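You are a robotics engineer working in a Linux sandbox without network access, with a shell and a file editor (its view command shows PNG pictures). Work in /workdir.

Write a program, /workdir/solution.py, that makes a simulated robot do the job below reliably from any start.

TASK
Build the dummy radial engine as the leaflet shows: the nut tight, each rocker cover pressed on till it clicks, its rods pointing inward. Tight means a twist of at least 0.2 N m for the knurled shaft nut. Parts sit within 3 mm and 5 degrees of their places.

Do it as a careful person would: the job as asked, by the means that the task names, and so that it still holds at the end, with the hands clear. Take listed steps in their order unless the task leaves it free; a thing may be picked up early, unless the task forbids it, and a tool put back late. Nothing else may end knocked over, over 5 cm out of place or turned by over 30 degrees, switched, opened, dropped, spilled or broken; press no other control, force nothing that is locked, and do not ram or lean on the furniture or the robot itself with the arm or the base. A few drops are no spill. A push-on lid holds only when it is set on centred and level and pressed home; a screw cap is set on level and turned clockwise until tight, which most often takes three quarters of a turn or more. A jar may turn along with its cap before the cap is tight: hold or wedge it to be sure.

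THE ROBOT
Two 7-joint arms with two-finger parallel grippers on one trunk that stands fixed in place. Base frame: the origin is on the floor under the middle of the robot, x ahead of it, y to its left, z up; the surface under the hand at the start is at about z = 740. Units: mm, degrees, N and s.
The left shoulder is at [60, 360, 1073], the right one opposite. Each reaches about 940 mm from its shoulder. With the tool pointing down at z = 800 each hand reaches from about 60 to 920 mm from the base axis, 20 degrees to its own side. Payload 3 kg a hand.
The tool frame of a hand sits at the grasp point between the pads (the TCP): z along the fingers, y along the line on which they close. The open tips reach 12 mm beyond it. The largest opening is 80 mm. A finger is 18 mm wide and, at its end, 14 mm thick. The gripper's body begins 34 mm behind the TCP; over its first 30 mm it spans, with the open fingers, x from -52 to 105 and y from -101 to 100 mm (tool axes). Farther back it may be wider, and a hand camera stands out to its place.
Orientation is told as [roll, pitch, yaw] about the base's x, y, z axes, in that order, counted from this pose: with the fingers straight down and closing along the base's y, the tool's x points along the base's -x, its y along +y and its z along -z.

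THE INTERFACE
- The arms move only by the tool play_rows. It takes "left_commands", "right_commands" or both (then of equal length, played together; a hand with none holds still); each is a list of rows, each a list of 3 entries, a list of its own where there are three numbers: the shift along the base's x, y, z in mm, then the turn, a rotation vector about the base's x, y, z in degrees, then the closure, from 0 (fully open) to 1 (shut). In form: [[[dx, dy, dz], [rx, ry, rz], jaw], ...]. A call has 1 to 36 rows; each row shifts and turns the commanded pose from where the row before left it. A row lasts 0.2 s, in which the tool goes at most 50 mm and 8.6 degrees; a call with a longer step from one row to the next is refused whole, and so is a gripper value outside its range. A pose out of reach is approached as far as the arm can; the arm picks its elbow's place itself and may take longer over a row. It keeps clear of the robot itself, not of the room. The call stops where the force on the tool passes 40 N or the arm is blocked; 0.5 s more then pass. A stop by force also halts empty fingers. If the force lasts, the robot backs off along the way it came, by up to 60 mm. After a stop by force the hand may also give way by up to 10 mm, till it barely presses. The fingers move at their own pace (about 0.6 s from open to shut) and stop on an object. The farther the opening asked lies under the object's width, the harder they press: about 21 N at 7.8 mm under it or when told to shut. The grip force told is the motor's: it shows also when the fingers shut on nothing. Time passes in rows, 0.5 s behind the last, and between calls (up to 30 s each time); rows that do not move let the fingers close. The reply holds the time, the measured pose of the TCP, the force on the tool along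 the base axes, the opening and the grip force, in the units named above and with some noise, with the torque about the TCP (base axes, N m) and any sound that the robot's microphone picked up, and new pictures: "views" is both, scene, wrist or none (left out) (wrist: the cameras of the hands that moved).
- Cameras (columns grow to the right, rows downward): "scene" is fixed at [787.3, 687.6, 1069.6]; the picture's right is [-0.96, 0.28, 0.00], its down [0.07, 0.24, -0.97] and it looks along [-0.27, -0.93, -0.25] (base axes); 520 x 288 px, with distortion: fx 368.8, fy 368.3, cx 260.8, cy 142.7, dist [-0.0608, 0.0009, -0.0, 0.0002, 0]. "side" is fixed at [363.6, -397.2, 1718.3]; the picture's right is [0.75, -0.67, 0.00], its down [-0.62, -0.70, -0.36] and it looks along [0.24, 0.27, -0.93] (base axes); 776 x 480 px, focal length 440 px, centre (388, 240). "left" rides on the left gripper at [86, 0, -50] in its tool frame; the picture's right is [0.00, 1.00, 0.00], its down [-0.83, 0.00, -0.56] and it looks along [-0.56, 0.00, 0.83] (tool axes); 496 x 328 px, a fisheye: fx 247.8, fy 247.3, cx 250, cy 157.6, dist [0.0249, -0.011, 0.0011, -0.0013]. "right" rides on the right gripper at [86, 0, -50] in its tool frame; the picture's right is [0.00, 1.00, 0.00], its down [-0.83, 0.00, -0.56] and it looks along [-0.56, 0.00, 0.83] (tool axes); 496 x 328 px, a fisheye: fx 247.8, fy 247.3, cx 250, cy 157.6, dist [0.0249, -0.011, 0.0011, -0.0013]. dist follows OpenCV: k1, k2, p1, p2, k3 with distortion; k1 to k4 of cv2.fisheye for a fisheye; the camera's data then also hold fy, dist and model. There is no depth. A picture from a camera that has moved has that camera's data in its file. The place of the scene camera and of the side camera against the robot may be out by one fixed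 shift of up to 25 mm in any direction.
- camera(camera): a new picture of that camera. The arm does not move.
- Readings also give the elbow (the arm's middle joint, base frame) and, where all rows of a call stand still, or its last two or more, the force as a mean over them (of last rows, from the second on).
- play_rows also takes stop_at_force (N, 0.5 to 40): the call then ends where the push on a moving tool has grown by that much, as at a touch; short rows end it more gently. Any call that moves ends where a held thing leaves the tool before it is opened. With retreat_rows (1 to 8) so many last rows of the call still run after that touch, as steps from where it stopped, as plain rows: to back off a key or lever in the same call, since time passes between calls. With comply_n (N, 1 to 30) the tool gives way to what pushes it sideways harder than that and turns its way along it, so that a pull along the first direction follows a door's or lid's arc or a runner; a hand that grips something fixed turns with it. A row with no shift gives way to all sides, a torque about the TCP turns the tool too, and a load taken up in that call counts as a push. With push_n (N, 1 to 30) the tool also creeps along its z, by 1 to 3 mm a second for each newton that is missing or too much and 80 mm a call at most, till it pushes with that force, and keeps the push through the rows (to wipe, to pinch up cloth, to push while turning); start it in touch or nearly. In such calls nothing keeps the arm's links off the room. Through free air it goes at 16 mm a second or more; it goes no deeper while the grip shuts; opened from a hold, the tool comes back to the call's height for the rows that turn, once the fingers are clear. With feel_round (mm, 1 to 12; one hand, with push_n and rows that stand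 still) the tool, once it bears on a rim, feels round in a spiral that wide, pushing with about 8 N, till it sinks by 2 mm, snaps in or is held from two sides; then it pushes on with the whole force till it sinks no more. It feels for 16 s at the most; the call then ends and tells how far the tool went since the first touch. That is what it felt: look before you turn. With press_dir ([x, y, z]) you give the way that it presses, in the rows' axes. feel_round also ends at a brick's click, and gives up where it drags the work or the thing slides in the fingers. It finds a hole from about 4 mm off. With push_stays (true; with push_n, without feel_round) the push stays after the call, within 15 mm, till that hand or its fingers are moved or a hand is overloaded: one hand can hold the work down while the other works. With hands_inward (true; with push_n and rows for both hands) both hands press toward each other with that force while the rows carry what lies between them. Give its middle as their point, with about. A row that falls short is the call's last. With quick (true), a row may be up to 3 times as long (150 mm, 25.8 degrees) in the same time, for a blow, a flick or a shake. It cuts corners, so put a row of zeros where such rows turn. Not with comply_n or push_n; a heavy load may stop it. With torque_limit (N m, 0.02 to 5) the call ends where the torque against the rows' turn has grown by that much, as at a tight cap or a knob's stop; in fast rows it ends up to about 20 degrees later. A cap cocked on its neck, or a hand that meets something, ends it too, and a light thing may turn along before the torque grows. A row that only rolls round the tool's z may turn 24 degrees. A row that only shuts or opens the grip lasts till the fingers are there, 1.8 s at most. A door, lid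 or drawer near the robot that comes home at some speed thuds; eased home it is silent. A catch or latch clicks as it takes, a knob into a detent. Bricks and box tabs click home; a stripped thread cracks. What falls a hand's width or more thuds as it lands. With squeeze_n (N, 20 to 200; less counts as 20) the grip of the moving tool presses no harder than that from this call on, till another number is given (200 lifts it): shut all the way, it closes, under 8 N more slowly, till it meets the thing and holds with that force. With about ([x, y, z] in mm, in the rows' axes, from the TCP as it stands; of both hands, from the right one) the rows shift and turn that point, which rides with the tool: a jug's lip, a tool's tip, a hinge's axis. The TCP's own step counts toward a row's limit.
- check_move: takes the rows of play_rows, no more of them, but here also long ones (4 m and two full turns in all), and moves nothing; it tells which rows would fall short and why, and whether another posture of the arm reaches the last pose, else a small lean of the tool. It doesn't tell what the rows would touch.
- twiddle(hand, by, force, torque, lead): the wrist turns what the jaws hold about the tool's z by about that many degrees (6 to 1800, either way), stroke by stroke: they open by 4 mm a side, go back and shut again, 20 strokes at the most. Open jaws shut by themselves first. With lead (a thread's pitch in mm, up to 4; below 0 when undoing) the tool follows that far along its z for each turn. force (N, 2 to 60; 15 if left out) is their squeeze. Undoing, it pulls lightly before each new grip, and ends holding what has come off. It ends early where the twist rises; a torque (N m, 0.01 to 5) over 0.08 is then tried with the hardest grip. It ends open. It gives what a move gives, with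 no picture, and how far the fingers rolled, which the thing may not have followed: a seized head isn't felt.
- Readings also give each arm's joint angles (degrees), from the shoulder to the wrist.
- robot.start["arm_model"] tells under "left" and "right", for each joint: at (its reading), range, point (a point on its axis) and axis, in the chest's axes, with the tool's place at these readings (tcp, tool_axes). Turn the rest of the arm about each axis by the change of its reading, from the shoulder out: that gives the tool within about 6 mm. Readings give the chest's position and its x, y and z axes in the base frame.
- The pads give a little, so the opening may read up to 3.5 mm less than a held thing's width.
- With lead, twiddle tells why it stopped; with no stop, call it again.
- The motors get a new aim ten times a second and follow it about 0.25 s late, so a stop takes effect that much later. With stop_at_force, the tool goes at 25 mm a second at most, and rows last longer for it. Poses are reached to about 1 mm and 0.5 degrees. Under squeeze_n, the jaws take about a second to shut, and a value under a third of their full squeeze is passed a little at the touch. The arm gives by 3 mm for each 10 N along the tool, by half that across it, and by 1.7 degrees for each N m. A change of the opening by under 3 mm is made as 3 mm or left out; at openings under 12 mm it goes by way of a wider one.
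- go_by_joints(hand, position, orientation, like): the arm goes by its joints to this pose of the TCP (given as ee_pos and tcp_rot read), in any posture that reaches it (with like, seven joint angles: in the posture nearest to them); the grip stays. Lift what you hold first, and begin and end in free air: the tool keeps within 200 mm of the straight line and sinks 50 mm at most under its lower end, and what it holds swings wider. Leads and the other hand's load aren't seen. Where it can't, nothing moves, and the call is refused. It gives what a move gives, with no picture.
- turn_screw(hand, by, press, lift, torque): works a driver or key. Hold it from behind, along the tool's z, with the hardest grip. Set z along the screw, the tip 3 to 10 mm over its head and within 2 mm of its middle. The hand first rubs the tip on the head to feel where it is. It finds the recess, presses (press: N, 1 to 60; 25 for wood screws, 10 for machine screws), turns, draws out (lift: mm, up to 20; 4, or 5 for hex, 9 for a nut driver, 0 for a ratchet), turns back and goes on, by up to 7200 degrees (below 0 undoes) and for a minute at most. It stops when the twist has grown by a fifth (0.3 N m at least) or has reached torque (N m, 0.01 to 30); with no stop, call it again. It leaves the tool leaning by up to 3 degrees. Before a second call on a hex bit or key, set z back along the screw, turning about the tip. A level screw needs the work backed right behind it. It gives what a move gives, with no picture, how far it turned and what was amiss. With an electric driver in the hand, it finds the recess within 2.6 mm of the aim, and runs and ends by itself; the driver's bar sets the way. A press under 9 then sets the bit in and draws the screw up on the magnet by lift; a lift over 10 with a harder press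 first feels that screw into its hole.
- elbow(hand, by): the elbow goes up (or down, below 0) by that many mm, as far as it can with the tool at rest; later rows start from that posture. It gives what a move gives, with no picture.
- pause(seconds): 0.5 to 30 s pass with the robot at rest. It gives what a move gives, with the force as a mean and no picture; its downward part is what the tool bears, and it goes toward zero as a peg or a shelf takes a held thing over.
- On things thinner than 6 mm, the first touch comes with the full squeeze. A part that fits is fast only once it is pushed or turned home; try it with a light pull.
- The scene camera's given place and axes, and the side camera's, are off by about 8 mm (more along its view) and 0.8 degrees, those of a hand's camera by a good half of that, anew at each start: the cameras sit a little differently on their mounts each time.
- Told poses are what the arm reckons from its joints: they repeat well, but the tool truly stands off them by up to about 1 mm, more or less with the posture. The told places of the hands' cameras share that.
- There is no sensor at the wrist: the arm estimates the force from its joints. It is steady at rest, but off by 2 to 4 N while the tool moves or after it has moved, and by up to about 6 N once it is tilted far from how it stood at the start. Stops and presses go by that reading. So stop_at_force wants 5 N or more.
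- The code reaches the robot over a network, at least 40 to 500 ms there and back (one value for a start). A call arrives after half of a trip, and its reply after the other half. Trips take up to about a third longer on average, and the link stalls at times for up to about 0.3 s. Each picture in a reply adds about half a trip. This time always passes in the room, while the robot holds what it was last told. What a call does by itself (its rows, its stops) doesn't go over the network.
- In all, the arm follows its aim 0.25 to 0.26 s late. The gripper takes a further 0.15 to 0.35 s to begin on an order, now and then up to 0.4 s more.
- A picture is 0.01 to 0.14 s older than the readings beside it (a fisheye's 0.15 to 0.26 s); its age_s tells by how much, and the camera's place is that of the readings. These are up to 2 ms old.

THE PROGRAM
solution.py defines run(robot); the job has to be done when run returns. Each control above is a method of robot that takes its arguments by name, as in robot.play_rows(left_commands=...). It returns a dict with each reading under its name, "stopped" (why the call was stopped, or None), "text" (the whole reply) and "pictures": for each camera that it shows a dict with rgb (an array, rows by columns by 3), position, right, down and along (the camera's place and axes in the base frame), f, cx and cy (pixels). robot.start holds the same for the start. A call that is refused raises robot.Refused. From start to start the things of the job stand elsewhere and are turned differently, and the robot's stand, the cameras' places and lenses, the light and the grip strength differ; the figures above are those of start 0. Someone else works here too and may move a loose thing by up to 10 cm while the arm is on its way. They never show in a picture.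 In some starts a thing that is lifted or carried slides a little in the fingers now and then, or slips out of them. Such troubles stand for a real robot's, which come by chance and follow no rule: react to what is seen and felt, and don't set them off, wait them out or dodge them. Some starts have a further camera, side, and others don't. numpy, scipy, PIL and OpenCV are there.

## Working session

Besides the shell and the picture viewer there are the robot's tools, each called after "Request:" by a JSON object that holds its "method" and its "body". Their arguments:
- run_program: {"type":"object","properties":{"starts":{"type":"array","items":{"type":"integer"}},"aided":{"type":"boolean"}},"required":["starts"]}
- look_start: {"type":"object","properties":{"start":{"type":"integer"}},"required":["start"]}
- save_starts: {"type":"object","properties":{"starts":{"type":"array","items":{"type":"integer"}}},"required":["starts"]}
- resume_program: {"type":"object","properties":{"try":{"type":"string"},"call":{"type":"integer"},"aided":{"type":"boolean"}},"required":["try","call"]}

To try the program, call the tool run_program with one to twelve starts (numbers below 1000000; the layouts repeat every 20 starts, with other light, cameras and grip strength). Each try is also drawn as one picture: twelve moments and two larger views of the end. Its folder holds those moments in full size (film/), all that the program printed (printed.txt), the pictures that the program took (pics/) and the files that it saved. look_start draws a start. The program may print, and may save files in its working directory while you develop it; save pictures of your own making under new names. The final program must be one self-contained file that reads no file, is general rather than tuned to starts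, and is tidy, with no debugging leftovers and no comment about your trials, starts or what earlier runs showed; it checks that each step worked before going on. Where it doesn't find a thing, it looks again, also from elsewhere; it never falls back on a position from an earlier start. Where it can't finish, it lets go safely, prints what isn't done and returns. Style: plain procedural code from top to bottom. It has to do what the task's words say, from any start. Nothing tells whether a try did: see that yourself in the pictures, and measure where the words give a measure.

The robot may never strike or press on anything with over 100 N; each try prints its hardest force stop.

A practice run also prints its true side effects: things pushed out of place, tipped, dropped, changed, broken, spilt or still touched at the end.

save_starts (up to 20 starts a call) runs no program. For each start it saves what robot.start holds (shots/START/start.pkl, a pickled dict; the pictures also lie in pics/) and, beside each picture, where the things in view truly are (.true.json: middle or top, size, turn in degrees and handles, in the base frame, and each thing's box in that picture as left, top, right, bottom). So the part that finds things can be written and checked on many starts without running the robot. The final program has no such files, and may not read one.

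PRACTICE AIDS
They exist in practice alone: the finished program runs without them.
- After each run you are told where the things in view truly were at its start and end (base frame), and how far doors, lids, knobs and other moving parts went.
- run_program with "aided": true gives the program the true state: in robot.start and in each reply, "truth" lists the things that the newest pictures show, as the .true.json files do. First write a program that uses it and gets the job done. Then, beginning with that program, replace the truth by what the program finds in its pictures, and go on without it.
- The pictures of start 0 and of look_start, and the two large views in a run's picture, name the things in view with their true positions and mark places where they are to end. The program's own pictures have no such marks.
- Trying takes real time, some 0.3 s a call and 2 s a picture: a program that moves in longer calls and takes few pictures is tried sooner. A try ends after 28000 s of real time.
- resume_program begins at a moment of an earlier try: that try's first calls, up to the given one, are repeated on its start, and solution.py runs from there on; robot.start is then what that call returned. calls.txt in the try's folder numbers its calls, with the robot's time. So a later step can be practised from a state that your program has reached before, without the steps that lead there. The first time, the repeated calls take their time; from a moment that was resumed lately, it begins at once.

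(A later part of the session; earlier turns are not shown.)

```bash
cd /workdir && ls && ls src runs && cat src/a.py
```

```text
__pycache__
ba.py
cal19.pkl
cal4.pkl
cal6.pkl
dev.py
geo.py
lib.py
main.py
meas.py
mont.py
nut.pkl
off.py
ph.py
pics
runs
shots
shp.py
solution.py
src
start0
summ.py
t.py
t2.py
tmp1.py
v
vis.py
runs:
002_start0
003_start0
004_start19
004_start4
004_start6
005_start6
006_start0
006_start1
006_start2
006_start3
006_start4
006_start5
006_start6
006_start7
006_start8
006_start9
007_start10
007_start11
007_start12
007_start13
007_start14
007_start15
007_start16
007_start17
007_start18
007_start19
008_start19
009_start19
010_start19
011_start19
012_start19
013_start19
014_start19
015_start1
015_start10
015_start11
015_start12
015_start13
015_start14
015_start2
015_start3
015_start5
015_start7
015_start8
015_start9
016_start19
017_start19

src:
a.py
"""Builds the dummy radial engine with the two hand cameras.

Poses are 4x4 matrices in the base frame (mm, degrees). A hand's pose is the identity where its fingers point
straight down and close along y; its camera then lies toward -x. A part's origin is on its underside.
"""
import cv2
import numpy as np
from scipy.optimize import least_squares
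from scipy.spatial import ConvexHull
from scipy.spatial.transform import Rotation

HANDS = ("left", "right")
TABLE = 740.0
CRUISE = TABLE + 175
DECK = 20.0
SHAFT_TOP = 94.0
PALM = 34.0
SLOT = 360 / 7


class Record:
    """A plain bundle of named values."""

    def __init__(self, **values):
        self.__dict__.update(values)


# Geometry

def pose(x=0.0, y=0.0, z=0.0, yaw=0.0, pitch=0.0, roll=0.0):
    m = np.eye(4)
    m[:3, :3] = Rotation.from_euler("xyz", [roll, pitch, yaw], degrees=True).as_matrix()
    m[:3, 3] = x, y, z
    return m


def nudge(step):
    """The pose made of a shift and a rotation vector."""
    m = np.eye(4)
    m[:3, :3] = cv2.Rodrigues(np.radians(np.asarray(step[3:], float)))[0]
    m[:3, 3] = step[:3]
    return m


def inv(m):
    return np.linalg.inv(m)


def apply(m, points):
    return np.asarray(points, float) @ m[:3, :3].T + m[:3, 3]


def between(a, b):
    """The shift and the rotation vector, in base axes, that lead from pose a to pose b."""
    return np.r_[b[:3, 3] - a[:3, 3], Rotation.from_matrix(b[:3, :3] @ a[:3, :3].T).as_rotvec(degrees=True)]


def apart(a, b):
    return np.linalg.norm(a[:3, 3] - b[:3, 3])


def yaw_of(m):
    return np.degrees(np.arctan2(m[1, 0], m[0, 0]))


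def tilt_of(m):
    return np.degrees(np.arccos(np.clip(m[2, 2], -1, 1)))


def raised(m, height):
    return pose(z=height) @ m


def at_height(m, z):
    return raised(m, z - m[2, 3])


def box(x0, x1, y0, y1, z0, z1):
    return np.array([[x, y, z] for x in (x0, x1) for y in (y0, y1) for z in (z0, z1)], float)


def lathe(profile, x=0.0, y=0.0):
    n = int(np.clip(2 * max(r for r, _ in profile), 12, 64))
    a = np.arange(n) * 2 * np.pi / n
    grow = 2 / (1 + np.cos(np.pi / n))
    return np.vstack([np.c_[x + grow * r * np.cos(a), y + grow * r * np.sin(a), np.full(n, z)] for r, z in profile])


def arch(x0, x1, half, z0, z1, z2):
    a = np.radians([0, 30, 60, 90])
    side = [(half, z0)] + list(zip(half * np.cos(a), z1 + (z2 - z1) * np.sin(a)))
    return np.array([[x, s * y, z] for x in (x0, x1) for s in (-1, 1) for y, z in side])


def rounded(points, radius):
    ball = [pose(yaw=a, pitch=b)[:3, 0] for a in range(0, 360, 30) for b in range(-90, 91, 30)]
    return (np.asarray(points, float)[:, None] + radius * np.array(ball)).reshape(-1, 3)


def model(pieces, **facts):
    """Edge samples and faces of a body made of convex pieces, each given as (corner points, weight of its edges)."""
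    rows, solids = [], []
    for index, (points, weight) in enumerate(pieces):
        points = np.unique(np.round(points, 6), axis=0)
        hull = ConvexHull(points)
        faces = hull.equations
        solids.append(np.unique(np.round(faces, 4), axis=0))
        for i, (corners, neighbours) in enumerate(zip(hull.simplices, hull.neighbors)):
            for k, j in enumerate(neighbours):
                if j > i and faces[i, :3] @ faces[j, :3] < 0.9999:
                    a, b = points[np.delete(corners, k)]
                    length = np.linalg.norm(b - a)
                    count = int(length / 2.5) + 1
                    for s in (np.arange(count) + 0.5) / count:
                        rows.append([*(a + s * (b - a)), *(b - a) / length, *faces[i, :3], *faces[j, :3],
                                     weight * length / count, index])
    rows = np.array(rows)
    hull_points = rows[np.unique(np.round(rows[:, :3] / 3), axis=0, return_index=True)[1], :3]
    return Record(point=rows[:, :3], tangent=rows[:, 3:6], left=rows[:, 6:9], right=rows[:, 9:12],
                           weight=rows[:, 12], owner=rows[:, 13].astype(int), solids=solids, cloud=hull_points, **facts)


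def joined(members):
    """One model of several (model, pose) pairs that hide each other."""
    first = np.cumsum([0] + [len(part.solids) for part, _ in members])
    whole = {name: np.vstack([getattr(part, name) @ at[:3, :3].T for part, at in members])
             for name in ("tangent", "left", "right")}
    whole.update({name: np.vstack([apply(at, getattr(part, name)) for part, at in members]) for name in ("point", "cloud")})
    return Record(weight=np.concatenate([part.weight for part, _ in members]),
                           owner=np.concatenate([part.owner + k for (part, _), k in zip(members, first)]),
                           solids=[faces @ inv(at) for part, at in members for faces in part.solids], keyed=True, middle=None, **whole)


def bore(z, radius=4.15):
    return lathe([(radius, z), (radius, z + 0.05)])


# The kit. grip: where the TCP goes on the part; width: the part between the pads; seats: its places on the plate;
# entry: how far above its seat it first meets its pegs, stud, boss or shaft.

SPOKES = [pose(yaw=k * SLOT) for k in range(7)]
RIM = model([(lathe([(100, DECK), (100, DECK - 0.05)]), 0.5)], keyed=False, middle=None)
PLATE = model([(lathe([(100, DECK), (100, DECK - 0.05)]), 0.5), (lathe([(29, DECK), (29, 28)]), 0.5),
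               (lathe([(4, 28), (4, SHAFT_TOP)]), 0.5)]
              + [(apply(spoke, lathe([(2, DECK), (2, DECK + 6)], r)), 3) for spoke in SPOKES for r in (52, 80)],
              keyed=True, middle=None)
CYLINDER = model(
    [(arch(-49, 8.8, 10.9, 0, 9.7, 19), 1.5), (box(-56.7, -49, -8.7, 8.7, 0.5, 7.3), 2),
     (np.vstack([box(-7, 7, -8.9, 8.9, 19, 23.8), box(-6.5, 6.5, -8.4, 8.4, 19, 24.3)]), 2),
     (np.vstack([box(-3, 3, -3, 3, 24.3, 29.1), box(-2, 2, -2, 2, 24.3, 30.1)]), 1.5)]
    + [(arch(3.8 * i - 49, 3.8 * i - 47, 14, 1.8, 11.5, 22), 0.15) for i in range(10)]
    + [(arch(3.8 * i - 49, 3.8 * i - 47, 16, 1.8, 13, 23.6), 1 if i == 14 else 0.15) for i in range(10, 15)],
    name="cylinder", keyed=True, middle=(-21, 0, 17), grip=(-21, 0, 16), width=28, entry=6, sure=0.45,
    endwise=(-20, 21, 58),
    seats=[spoke @ pose(87, 0, DECK) for spoke in SPOKES])
CRANKCASE = model(
    [(lathe([(37, 0), (37, 9), (33, 14)]), 1), (lathe([(20, 14), (20, 27), (19, 28)]), 1), (bore(28), 6)],
    name="crankcase front", keyed=False, middle=(0, 0, 28), grip=(0, 0, 33), width=40, entry=66, sure=0.55,
    seats=[pose(z=28)])
RING = model(
    [(lathe([(29.5, 0), (29.5, 8), (28.6, 9)]), 1), (bore(9, 20.45), 2)],
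    name="ignition ring", keyed=False, middle=(0, 0, 6), grip=(0, 0, 15), width=59, entry=14, sure=0.55,
    seats=[pose(z=42)])
HOUSING = model(
    [(lathe([(22, 0), (22, 4), (21, 10), (18.5, 16.5), (15.8, 21), (13.1, 24)]), 1), (bore(24), 4)],
    name="gear housing", keyed=False, middle=(0, 0, 12), grip=(0, 0, 14), width=44, entry=38, sure=0.6,
    seats=[pose(z=56)])
NUT = model(
    [(lathe([(13.3, 0), (13.3, 13.1), (12.5, 14)]), 1), (bore(14), 3)],
    name="shaft nut", keyed=False, middle=(0, 0, 14), grip=(0, 0, 14.5), width=26.5, entry=7, sure=0.65,
    seats=[pose(z=87)])
COVER = model(
    [(rounded(box(-6, 6, -13, 13, 2, 10), 2), 1)] + [(lathe([(1.55, 12), (1.55, 12.7)], 0, y), 3) for y in (-8, 8)]
    + [(rounded([[-8, 9.3 * side, 2.5], [-43.5, 5.2 * side, 2.5]], 1.35), 0.4) for side in (-1, 1)],
    name="rocker cover", keyed=True, middle=(0, 0, 8), grip=(0, 0, 13.5), width=30, entry=6, sure=0.6,
    endwise=(0, 17.5, 16),
    seats=[spoke @ pose(87, 0, DECK + 24.3) for spoke in SPOKES])
KIT = (CYLINDER, CRANKCASE, RING, HOUSING, NUT, COVER)


def hand_boxes(opening):
    """The gripper as boxes (x0, x1, y0, y1, z0, z1) in the hand's frame."""
    half = opening / 2
    return np.array([(-9, 9, half, half + 14, -12, 10), (-9, 9, -half - 14, -half, -12, 10),
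                     (-10, 10, half, half + 30, 10, PALM), (-10, 10, -half - 30, -half, 10, PALM),
                     (-32, 32, -104, 104, PALM, 100), (25, 52, -20, 20, PALM, 100), (-105, -32, -15, 15, PALM, 70),
                     (-50, 50, -50, 50, 100, 260)])


# Pictures and model fitting

def project(view, points):
    c = (np.asarray(points, float) - view.camera[:3, 3]) @ view.camera[:3, :3]
    r = np.maximum(np.hypot(c[..., 0], c[..., 1]), 1e-9)
    angle = np.arctan2(r, c[..., 2])
    scale = angle * np.polyval(view.lens, np.minimum(angle * angle, 3.0)) / r
    return view.centre + view.focal * c[..., :2] * scale[..., None]


def on_level(view, uv, z):
    """Where the rays of these pixels meet the height z."""
    xy = (np.asarray(uv, float) - view.centre) / view.focal
    angle = bent = np.maximum(np.linalg.norm(xy, axis=-1, keepdims=True), 1e-9)
    for _ in range(5):
        angle = bent / np.polyval(view.lens, angle * angle)
    ray = np.concatenate([xy * np.sin(angle) / bent, np.cos(angle)], -1) @ view.camera[:3, :3].T
    return view.camera[:3, 3] + ray * (z - view.camera[2, 3]) / np.minimum(ray[..., 2:], -1e-3)


def sample(image, uv):
    flat = np.asarray(uv, np.float32).reshape(-1, 2)
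    padded = np.zeros((len(flat) // 1024 * 1024 + 1024, 2), np.float32)
    padded[:len(flat)] = flat
    out = cv2.remap(image, padded.reshape(-1, 1024, 2), None, cv2.INTER_LINEAR)
    return out.reshape(len(padded), -1)[:len(flat)].reshape(uv.shape[:-1] + image.shape[2:])


def vivid(colours):
    return 2 * colours - colours.mean(-1, keepdims=True)


def disc(size):
    return cv2.getStructuringElement(cv2.MORPH_ELLIPSE, (size, size))


def blank_out(view, points):
    """Leaves what lies behind the hull of these points out of all later fits in the view."""
    hull = cv2.convexHull(np.round(project(view, points)).astype(np.int32))
    cv2.fillConvexPoly(view.free, hull, 0)
    cv2.polylines(view.free, [hull], True, 0, 3)


def make_view(picture, hand, tool, opening, mount):
    told = np.eye(4)
    told[:3] = np.array([picture["right"], picture["down"], picture["along"], picture["position"]]).T
    soft = cv2.GaussianBlur(picture["rgb"].astype(np.float32), (0, 0), 0.7) + 25
    tone = vivid(np.log(soft))
    gx, gy = cv2.Sobel(tone, cv2.CV_32F, 1, 0, scale=1 / 8), cv2.Sobel(tone, cv2.CV_32F, 0, 1, scale=1 / 8)
    xx, xy, yy = (gx * gx).sum(2), (gx * gy).sum(2), (gy * gy).sum(2)
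    view = Record(
        hand=hand, tool=tool, told=told, camera=told @ mount, lens=[*picture["dist"][::-1], 1.0],
        centre=np.array([picture["cx"], picture["cy"]]), focal=np.array([picture["f"], picture["fy"]]), soft=soft,
        grain=np.dstack([xx - yy, 2 * xy]) / (xx + yy + 0.08 ** 2)[..., None], free=np.zeros(xx.shape, np.float32))
    cv2.circle(view.free, np.round(view.centre).astype(int), int(1.1 * picture["f"]), 1, -1)
    cv2.rectangle(view.free, (0, 0), (xx.shape[1] - 1, xx.shape[0] - 1), 0, 5)
    half = opening / 2
    for side in (-1, 1):
        tip = box(-9, 9, half + 1, half + 14, -12, 6)
        link = np.vstack([box(-9, 9, half + 4, half + 16, 4, 6), box(-9, 9, half + 10, half + 32, 28, PALM)])
        for piece in (tip, link, box(-26, 0, 0, 50, PALM, 60), box(-26, 0, 50, 104, PALM, 60)):
            blank_out(view, apply(tool, piece * [1, side, 1]))
    return view


def outline(part, eye):
    """Which edge samples of the part show from the eye (given in the part's frame)."""
    ray = eye - part.point
    ray /= np.linalg.norm(ray, axis=1, keepdims=True)
    left, right = (part.left * ray).sum(1) > 0, (part.right * ray).sum(1) > 0
    sharp = (part.left * part.right).sum(1) < 0.8
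    keep = np.flatnonzero((left != right) | (left & right & sharp))
    for index, faces in enumerate(part.solids):
        gap = (part.point[keep] + 0.3 * ray[keep]) @ faces[:, :3].T + faces[:, 3]
        rate = ray[keep] @ faces[:, :3].T
        reach = -gap / np.where(np.abs(rate) < 1e-9, 1e-9, rate)
        enter = np.where(rate <= -1e-9, reach, 0).max(1, initial=0)
        leave = np.where(rate > -1e-9, reach, np.inf).min(1, initial=np.inf)
        keep = keep[(enter >= leave) | (part.owner[keep] == index)]
    return keep


def seen_edges(view, part, place):
    """The part's edge samples in the view: points, pixel normals and weights, and the share that isn't covered."""
    keep = outline(part, apply(inv(place), view.camera[:3, 3]))
    points = part.point[keep]
    uv = project(view, apply(place, points))
    along = (project(view, apply(place, points + 0.05 * part.tangent[keep])) - uv) / 0.05
    size = np.maximum(np.linalg.norm(along, axis=1), 1e-6)
    weight, free = part.weight[keep] * size, sample(view.free, uv) > 0.9
    normal = along[:, ::-1] * [-1, 1] / size[:, None]
    return points[free], normal[free], weight[free], weight[free].sum() / max(weight.sum(), 1e-9)


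def pixel_rates(view, place, points):
    uv = project(view, apply(place, points))
    return uv, np.stack([(project(view, apply(place @ nudge(0.01 * e), points)) - uv) / 0.01 for e in np.eye(6)], -1)


def doubled(normal):
    """Directions with their angle doubled, so that opposite ones are alike."""
    return np.c_[normal[:, 0] ** 2 - normal[:, 1] ** 2, 2 * normal[:, 0] * normal[:, 1]]


def search(view, part, place, span, pixels):
    """Tries a grid of poses, span (mm, degrees) to either side, for the best agreement of edge directions."""
    points, normal, weight, shown = seen_edges(view, part, place)
    if shown < 0.15:
        return place, 0.0
    chosen = np.searchsorted(np.cumsum(weight), (np.arange(240) + 0.5) / 240 * weight.sum())
    uv, rates = (a.astype(np.float32) for a in pixel_rates(view, place, points[chosen]))
    paces = pixels / np.maximum(np.sqrt((rates ** 2).sum(1).mean(0)), 0.05)
    axes = [np.linspace(-s, s, 2 * int(np.ceil(s / pace)) + 1) for s, pace in zip(span, paces)]
    grid = np.stack(np.meshgrid(*axes, indexing="ij"), -1).reshape(-1, 6).astype(np.float32)
    expected = doubled(normal[chosen]).ravel().astype(np.float32)
    score = np.concatenate([
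        sample(view.grain, uv + (chunk @ rates.reshape(-1, 6).T).reshape(len(chunk), -1, 2)).reshape(len(chunk), -1)
        @ expected for chunk in np.array_split(grid, len(grid) // 2000 + 1)])
    return place @ nudge(grid[score.argmax()]), score.max() / len(chosen)


def edge_offsets(view, uv, normal, width):
    """How far along its normal each sample's nearest edge lies (pixels), and how clear that edge is (0 to 1)."""
    s = np.arange(-width - 0.75, width + 0.8, 0.25)
    profile = sample(view.soft, uv[:, None] + s[:, None] * normal[:, None])
    profile = vivid(profile / np.maximum(profile.mean(1, keepdims=True), 1))
    slope = np.linalg.norm(profile[:, 4:] - profile[:, :-4], axis=-1)
    before, here, after, s = slope[:, :-2], slope[:, 1:-1], slope[:, 2:], s[3:-3]
    merit = np.where((here >= before) & (here > after) & (here > 0.035), np.sqrt(here) / (1 + (s / width) ** 2), 0)
    peak = np.arange(len(uv)), merit.argmax(1)
    shift = (before - after)[peak] / np.minimum(2 * (before - 2 * here + after)[peak], -1e-9)
    return s[peak[1]] + 0.25 * np.clip(shift, -1, 1), np.where(merit[peak] > 0, here[peak] / (here[peak] + 0.1), 0)


def refine(view, part, place, slack):
    """Pulls the part's edges onto the picture's; slack is the expected error on each of the six axes.

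    Returns the pose and the share of the edges that agree with the picture.
    """
    points, normal, weight, shown = seen_edges(view, part, place)
    if shown < 0.15:
        return place, 0.0
    slack, moved = np.asarray(slack, float), np.zeros(6)
    for width in (2.5, 2.0, 1.5, 1.5, 1.5):
        uv, rates = pixel_rates(view, place, points)
        offset, strength = edge_offsets(view, uv, normal, width)
        rates = np.einsum("nk,nkj->nj", normal, rates) * slack
        trust = weight * strength / (1 + (offset / (0.4 * width)) ** 2)
        step = np.linalg.solve(np.eye(6) + rates.T @ (rates * trust[:, None]), rates.T @ (offset * trust) - moved)
        place, moved = place @ nudge(step * slack), moved + step
    grain = sample(view.grain, uv)
    parallel = (grain * doubled(normal)).sum(1) > 0.5 * np.linalg.norm(grain, axis=1)
    return place, weight @ (np.minimum(2 * strength, 1) * (np.abs(offset) < 0.9) * parallel) / weight.sum()


def fit(view, part, place, span, slack=None):
    """The part's pose within span (x, y, z, roll, pitch, yaw in its own axes) of place, and the fit's quality."""
    span = np.multiply(span, [1, 1, 1, 1, 1, part.keyed])
    turns = np.linspace(-span[5], span[5], 2 * max(int(np.ceil(span[5] / 12)), 1) + 1)[1::2]
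    middle = np.eye(4) if part.middle is None else pose(*part.middle)
    starts = [place @ middle @ pose(yaw=turn) @ inv(middle) for turn in turns]
    place = max((search(view, part, start, np.minimum(span, [99] * 5 + [12]), 1.8) for start in starts), key=lambda t: t[1])[0]
    place = search(view, part, place, np.minimum(span, 2), 0.9)[0]
    return refine(view, part, place, np.multiply(np.minimum(span, 2) if slack is None else slack, [1, 1, 1, 1, 1, part.keyed]))


# Reading the bench

CELL = 2.0
GRID = np.stack(np.meshgrid(np.arange(150, 1000, CELL), np.arange(-750, 750, CELL), [TABLE], indexing="ij"), -1)[:, :, 0]
MAT_TINT = (-0.38, 0.2)


def tints(view):
    """Per pixel: log(red / green), log(green / blue) and log(green), with the colour cast taken out by the mat."""
    red, green, blue = cv2.split(np.log(cv2.GaussianBlur(view.soft, (0, 0), 0.7) - 20))
    tint = np.dstack([red - green, green - blue, green])
    mat = (tint[..., 0] < -0.2) & (tint[..., 1] > 0) & (view.free > 0)
    if mat.sum() > 2000:
        tint[..., :2] += np.float32(MAT_TINT - np.median(tint[mat][:, :2], axis=0))
    return tint


def overhead(views):
    """The tints of the table top on GRID, each cell from the nearest camera that sees it (NaN where none does)."""
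    top, nearest = np.full(GRID.shape, np.nan, np.float32), np.full(GRID.shape[:2], np.inf)
    for view in views:
        uv, distance = project(view, GRID), np.linalg.norm(GRID - view.camera[:3, 3], axis=-1)
        better = (sample(cv2.erode(view.free, disc(25), borderValue=1), uv) > 0.99) & (distance < nearest)
        top[better], nearest[better] = sample(tints(view), uv[better]), distance[better]
    return top


def patches(mask, close=1, clean=1):
    """The connected patches of a mask as arrays of (row, column), the largest first."""
    mask = cv2.morphologyEx(mask.astype(np.uint8), cv2.MORPH_CLOSE, disc(close))
    count, labels = cv2.connectedComponents(cv2.morphologyEx(mask, cv2.MORPH_OPEN, disc(clean)))
    cells = np.argwhere(labels)
    owner = labels[labels > 0]
    return sorted((cells[owner == i] for i in range(1, count)), key=len, reverse=True)


def is_green(top):
    return (top[..., 0] < -0.22) & (top[..., 1] > 0.05)


def find_mat(top):
    """The corners (x, y) of the cutting mat before the robot, front right and back left."""
    mats = [GRID[tuple(patch.T)][:, :2] for patch in patches(is_green(top), 3, 5) if len(patch) * CELL ** 2 > 4e4]
    if not mats:
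        raise RuntimeError("the cutting mat is not in sight")
    return np.percentile(min(mats, key=lambda mat: abs(mat[:, 1].mean())), [0.2, 99.8], axis=0)


def within(corners):
    return ((GRID[..., :2] > corners[0]) & (GRID[..., :2] < corners[1])).all(-1)


def find_wall(top, mat):
    """The y of the wall, from the dark seam at the table's right end."""
    strip = np.ma.masked_invalid(top[(GRID[:, 0, 0] > mat[0, 0]) & (GRID[:, 0, 0] < mat[1, 0]), :, 2])
    depth = np.ma.median(np.minimum(strip[:, :-16], strip[:, 16:]) - strip[:, 8:-8], axis=0).filled(0)
    y = GRID[0, 8:-8, 1]
    return y[np.argmax(depth * (y < mat[0, 1] - 25) * (y > mat[0, 1] - 250))] + 4


def find_leaflet(top, mat):
    """Points on the leaflet, which leans back behind the mat."""
    pale = (top[..., 0] + top[..., 1] < 0.42) & (top[..., 0] > -0.1) & within([mat[1] - (60, 800), mat[1] + (150, -60)])
    cells = np.vstack([np.zeros((0, 3))] + [GRID[tuple(patch.T)] for patch in patches(pale, 1, 5) if len(patch) > 300])
    if len(cells) < 1000:
        return cells[:0]
    y = np.unique(cells[:, 1])
    foot = np.array([cells[cells[:, 1] == column, 0].min() for column in y])
    lines = [(slope, offset) for slope in np.arange(-0.5, 0.5, 0.01) for offset in (foot - slope * y)[::10]]
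    slope, offset = max(lines, key=lambda line: (np.abs(foot - line[0] * y - line[1]) < 4).sum())
    along = y[np.abs(foot - slope * y - offset) < 8]
    along = max(np.split(along, np.flatnonzero(np.diff(along) > 90) + 1), key=len)
    across, up = np.meshgrid(np.arange(along[0] - 10, along[-1] + 15, 8), np.arange(0, 270, 8))
    back = up * np.tan(np.radians(30))
    return np.stack([offset + slope * across + back, across - slope * back, TABLE + up], -1).reshape(-1, 3)


def find_clutter(top, mat):
    """Points over whatever stands on the neighbour's mat."""
    beside = within([(mat[0, 0] + 15, mat[1, 1] + 45), mat[1] + (-15, 200)])
    things = patches(beside & ~is_green(top) & np.isfinite(top[..., 0]), 1, 21)
    return np.vstack([np.zeros((0, 3))] + [GRID[tuple(patch[(patch % 3 == 0).all(1)].T)] + (0, 0, 48) for patch in things])


def hints(view):
    """(part, point) pairs where a patch of the picture has that part's colour or bore and about its size."""
    warm, yellow, light = cv2.split(tints(view))
    hollow = cv2.erode(light, cv2.circle(np.zeros((13, 13), np.uint8), (6, 6), 6, 1)) - light > 0.2
    cues = ((COVER, (warm > 0.6) & (yellow < 0.6), 3, 3, 250, 1300),
            (RING, (yellow > 0.72) & (warm < 0.55), 3, 1, 500, 2800),
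            (HOUSING, yellow < -0.1, 3, 5, 600, 3000),
            (HOUSING, hollow & (cv2.erode(yellow, disc(13)) < 0), 1, 1, 3, 100),
            (CYLINDER, (warm > -0.2) & (warm + yellow < 0.33), 3, 9, 700, 4000),
            (CRANKCASE, hollow & (cv2.erode(yellow, disc(13)) < 0.12), 1, 1, 3, 100),
            (NUT, hollow, 1, 1, 3, 100))
    for part, mask, close, clean, least, most in cues:
        for patch in patches(mask & (view.free > 0), close, clean):
            uv = patch.mean(0)[::-1]
            spot, right, down = on_level(view, uv + [(0, 0), (1, 0), (0, 1)], TABLE + part.middle[2])
            if least < len(patch) * np.linalg.norm(np.cross(right - spot, down - spot)) < most:
                yield part, spot


def find_parts(views, wanted, engine):
    """The loose parts of the wanted kinds that these views show beside the engine, the clearest first."""
    leads = [(np.linalg.norm(spot - view.camera[:3, 3]), view, part, spot) for view in views for part, spot in hints(view)
             if part in wanted and np.hypot(*(spot - engine[:3, 3])[:2]) > 105]
    found, tried = [], []
    for distance, view, part, spot in sorted(leads, key=lambda lead: lead[0]):
        if distance > 430 or sum(other is part and np.linalg.norm(at - spot) < 15 for other, at in tried) >= 3:
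            continue
        tried.append((part, spot))
        place, quality = fit(view, part, pose(spot[0] - part.middle[0], spot[1], TABLE), (9, 9, 0, 0, 0, 180))
        if quality > part.sure and seen_edges(view, part, place)[3] > 0.7:
            found.append(Record(part=part, place=place, quality=quality, view=view))
    kept = []
    for item in sorted(found, key=lambda item: (item.part is NUT, -item.quality)):
        if all(np.hypot(*(centre_of(item) - centre_of(other))[:2]) > 24 for other in kept):
            kept.append(item)
    return kept


def find_engine(views, mat, engine):
    """The pose of the engine, which is the widest thing on the mat, and the fit's quality."""
    top = overhead(views)
    covered = within(mat) & np.isfinite(top[..., 0]) & ~is_green(top)
    width = cv2.distanceTransform(covered.astype(np.uint8), cv2.DIST_L2, 5)
    seed = pose(*GRID[np.unravel_index(width.argmax(), width.shape)])
    views = sorted(views, key=lambda view: -seen_edges(view, RIM, seed)[3] / apart(view.camera, seed))[:2]
    rims = [fit(view, RIM, seed, (30, 30, 8, 0, 0, 0))[0] for view in views]
    place, quality = max((fit(view, engine, rim, (3, 3, 0, 0, 0, 180), (2, 2, 2, 0, 0, 2)) for view, rim in zip(views, rims)),
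                         key=lambda t: t[1])
    return at_height(place, TABLE), quality


def centre_of(item):
    return apply(item.place, item.part.middle)
```

```bash
cd /workdir && cat off.py t.py && cat lib.py
```

```text
import sys,pickle,glob,time,numpy as np,cv2,importlib.util,os
src=''.join(open(f).read()+'\n\n' for f in sorted(glob.glob('/workdir/src/*.py')))
open('/workdir/main.py','w').write(src.rstrip()+'\n')
import main
from main import *
np.set_printoptions(linewidth=200,suppress=True,precision=2)
def toview(p,mount=np.eye(4)):
    r=p['rpy']; return make_view(p,p['cam'],pose(*p['ee'],r[2],r[1],r[0]),p['opening'],mount)
def survey_set(s):
    P=pickle.load(open(glob.glob(f'/workdir/runs/00[67]_start{s}/pics.pkl')[0],'rb'))
    tr=[p for p in P if p['truth']][-1]['truth']
    return [toview(p) for p in P if p['tag']=='first'],[toview(p) for p in P if p['tag']=='survey'],[p for p in P if p['truth']][0]['truth']
def rgb(view): return np.clip(view.soft-25,0,255)[:,:,::-1].astype(np.uint8)
def draw(view,part,place,size=300,half=None,text=''):
    pts,n,w,_=seen_edges(view,part,place); uv=project(view,apply(place,pts))
    if len(uv)<2: return np.zeros((size,size,3),np.uint8)
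    c=(uv.max(0)+uv.min(0))/2; h=half or (uv.max(0)-uv.min(0)).max()/2+8; s=size/2/h
    M=np.array([[-s,0,size/2+s*c[0]],[0,-s,size/2+s*c[1]]])
    im=cv2.warpAffine((255*(rgb(view)/255.)**0.7).astype(np.uint8),M,(size,size),flags=cv2.INTER_CUBIC)
    off,st=edge_offsets(view,uv,n,1.5)
    for q,o,t in zip(uv@M[:,:2].T+M[:,2],off,st):
        cv2.circle(im,(int(q[0]*8),int(q[1]*8)),6,(0,255,255) if t>0 and abs(o)<.9 else (255,0,255),-1,cv2.LINE_AA,3)
    if text: cv2.putText(im,text,(2,13),0,0.42,(0,0,0),3); cv2.putText(im,text,(2,13),0,0.42,(255,255,255),1)
    return im
def sheet(ims,out,cols=5):
    ims=list(ims)
    while len(ims)%cols: ims.append(np.zeros_like(ims[0]))
    cv2.imwrite(out,np.vstack([np.hstack(ims[i:i+cols]) for i in range(0,len(ims),cols)]))
def topimg(top):
    g=top[...,2]; return np.nan_to_num(np.clip(np.exp(np.dstack([g-top[...,1],g,g+top[...,0]])),0,255)).astype(np.uint8)
def cell(p): return int((p[1]+750)/CELL),int((p[0]-150)/CELL)
from off import *
from multiprocessing import Pool
def one(s):
    cv2.setNumThreads(1)
    F,V,tr=survey_set(s); t=time.time()
    top=overhead(F+V); mat=find_mat(top); L=find_leaflet(top,mat)
    pl=[x for x in tr if 'backplate' in x['name']][0]['centre']
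    K=find_parts(V,KIT,pose(pl[0],pl[1],740)); E,q=find_engine(V,mat,PLATE)
    out=f'{s} L{len(L)//34*8} t{time.time()-t:.0f} E{(E[:2,3]-pl[:2]).round()}{q:.2f}'; ims=[]
    for part,n in zip(KIT,(7,1,1,1,1,7)):
        I=[i for i in K if i.part is part]
        out+=f' {part.name[:3]} '+' '.join('%.2f'%i.quality for i in I[max(0,n-2):n])+'|'+' '.join('%.2f'%i.quality for i in I[n:n+1])+(f'({len(I)})' if len(I)<n else '')
        ims+=[draw(i.view,part,i.place,110,text=f'{s} {i.quality:.2f}') for i in I[n-1:n]]
        for x in tr:
            if x['name'].split()[-1]==part.name.split()[-1]:
                T=pose(*x['centre'][:2],740,x['yaw'])@pose({'cyl':24,'roc':18.5}.get(part.name[:3],0))
                if not any(apart(T,i.place)<12 and (not part.keyed or abs(between(T,i.place)[5])<8) for i in I[:n]): out+=' MISS'
    return out,ims
with Pool(2) as p: R=p.map(one,range(20))
for o,_ in R: print(o)
sheet([i for _,I in R for i in I],'v/m1.png',12)
import numpy as np, pickle
from scipy.spatial.transform import Rotation as Rot
R0=np.diag([-1.,1,-1])
S={'jaw':{'left':0,'right':0},'pics':[]}
def rot(r): return Rot.from_euler('xyz',r,degrees=True)
def ypr(yaw,pitch=0,roll=0):
    return Rot.from_euler('z',yaw,degrees=True)*Rot.from_euler('y',pitch,degrees=True)*Rot.from_euler('x',roll,degrees=True)
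def init(robot):
    S['robot']=robot; S['s']=robot.start; S['pics']=[]; sync('left'); sync('right')
def sync(h): S['cmd'+h]=(np.array(S['s'][h+'_ee_pos']),rot(S['s'][h+'_tcp_rot']))
def keep(s,tag=''):
    S['s']=s
    for c,p in (s.get('pictures') or {}).items():
        p=dict(p); p['cam']=c; p['tag']=tag
        if c in('left','right'):
            p['ee']=s[c+'_ee_pos']; p['rpy']=s[c+'_tcp_rot']; p['opening']=s[c+'_opening']; p['q']=s[c+'_joint angles']
        p['truth']=s.get('truth')
        S['pics'].append(p)
    return s
def save(): pickle.dump(S['pics'],open('pics.pkl','wb'))
def show(hand,s,msg=''):
    print(hand[0],msg,s[hand+'_ee_pos'],s[hand+'_tcp_rot'],'F',s.get(hand+'_mean force',s[hand+'_force']),'op',s[hand+'_opening'],s[hand+'_grasp_force'],(s['stopped'] or '')[:90],s['clock'])
def move(hand,p,r,jaw=None,views='none',still=2,via=None,tag='',step=35,**kw):
    robot=S['robot']; s=S['s']
    if jaw is not None: S['jaw'][hand]=jaw
    jaw=S['jaw'][hand]
    if not isinstance(r,Rot): r=ypr(r)
    p0,r0=S['cmd'+hand]
    d=np.array(p)-p0; rv=(r*r0.inv()).as_rotvec(degrees=True)
    n=int(max(np.linalg.norm(d)/step,np.linalg.norm(rv)/8))+1
    rows=[[list(d/n),list(rv/n),jaw]]*n+[[[0,0,0],[0,0,0],jaw]]*still
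    s=keep(robot.play_rows(**{hand+'_commands':rows},views=views,**kw),tag)
    show(hand,s,str(np.round(p,1).tolist())+'->')
    S['cmd'+hand]=(np.array(p,float),r)
    if s['stopped'] or np.linalg.norm(np.array(s[hand+'_ee_pos'])-p)>2.5: print('  SYNC',s['text'].split('\n')[0]); sync(hand)
    return s
def grip(hand,jaw,n=5,views='none',tag='',**kw):
    S['jaw'][hand]=jaw
    s=keep(S['robot'].play_rows(**{hand+'_commands':[[[0,0,0],[0,0,0],jaw]]*n},views=views,**kw),tag)
    show(hand,s,'grip'); return s
def campose(target,dist,r):
    R=r.as_matrix()@R0
    along=R@np.array([-.5622,0,.827])
    return np.array(target)-dist*along-R@np.array([86,0,-50.])
def camto(hand,target,dist,r,tag=''):
    if not isinstance(r,Rot): r=ypr(r)
    return move(hand,campose(target,dist,r),r,views='wrist',tag=tag,still=3)
def snap(c,tag=''):
    s=keep(S['robot'].play_rows(**{c+'_commands':[[[0,0,0],[0,0,0],S['jaw'][c]]]},views='wrist'),tag); show(c,s,'snap'); return s

from scipy.optimize import least_squares
def fk(model,q):
    R=np.eye(3); t=np.zeros(3); pts=[]; axes=[]
    for p,a,d in zip(model['point'],model['axis'],np.radians(np.array(q)-model['at'])):
        p=np.array(p); a=np.array(a)/np.linalg.norm(a)
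        pts.append(R@p+t); axes.append(R@a)
        K=np.array([[0,-a[2],a[1]],[a[2],0,-a[0]],[-a[1],a[0],0]])
        Q=np.eye(3)+np.sin(d)*K+(1-np.cos(d))*K@K
        t=t+R@(p-Q@p); R=R@Q
    c=np.array([0,0,1073.])
    return R@model['tcp']+t+c, R@np.array(model['tool_axes']).T, np.array(pts)+c, np.array(axes)
def ik(hand,p,r,yaw):
    m=S['robot'].start['arm_model'][hand]; sg=1 if hand=='right' else -1
    R=r.as_matrix()@R0; lo,hi=np.array(m['range']).T
    j1=sg*np.degrees(np.arctan2(p[1]+sg*360,p[0]-60))
    q0=np.clip([j1,20,0,125,0,35,j1-sg*yaw],lo+5,hi-5)
    def res(q):
        t,Q,pts,ax=fk(m,q)
        return np.r_[t-p,200*Rot.from_matrix(Q@R.T).as_rotvec(),0.01*q[2],0.5*ax[3][2]]
    o=least_squares(res,q0,bounds=(lo+4,hi-4))
    return o.x,np.abs(o.fun[:6]).max()
def goj(hand,p,yaw,pitch=0,roll=0):
    r=ypr(yaw,pitch,roll); q,e=ik(hand,np.array(p,float),r,yaw)
    try:
        s=keep(S['robot'].go_by_joints(hand=hand,position=[float(v) for v in p],orientation=r.as_euler('xyz',degrees=True).tolist(),like=q.tolist()))
    except S['robot'].Refused as x:
        print('REFUSED',p,yaw,q.round(),e,x); return None
    show(hand,s,f'J {np.round(p,1).tolist()} {yaw:.0f}')
    S['cmd'+hand]=(np.array(p,float),r)
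    return s
def camj(hand,cpos,yaw,pitch,tag=''):
    R=ypr(yaw,pitch).as_matrix()@R0
    if goj(hand,np.array(cpos)-R@[86,0,-50.],yaw,pitch): snap(hand,tag)
```

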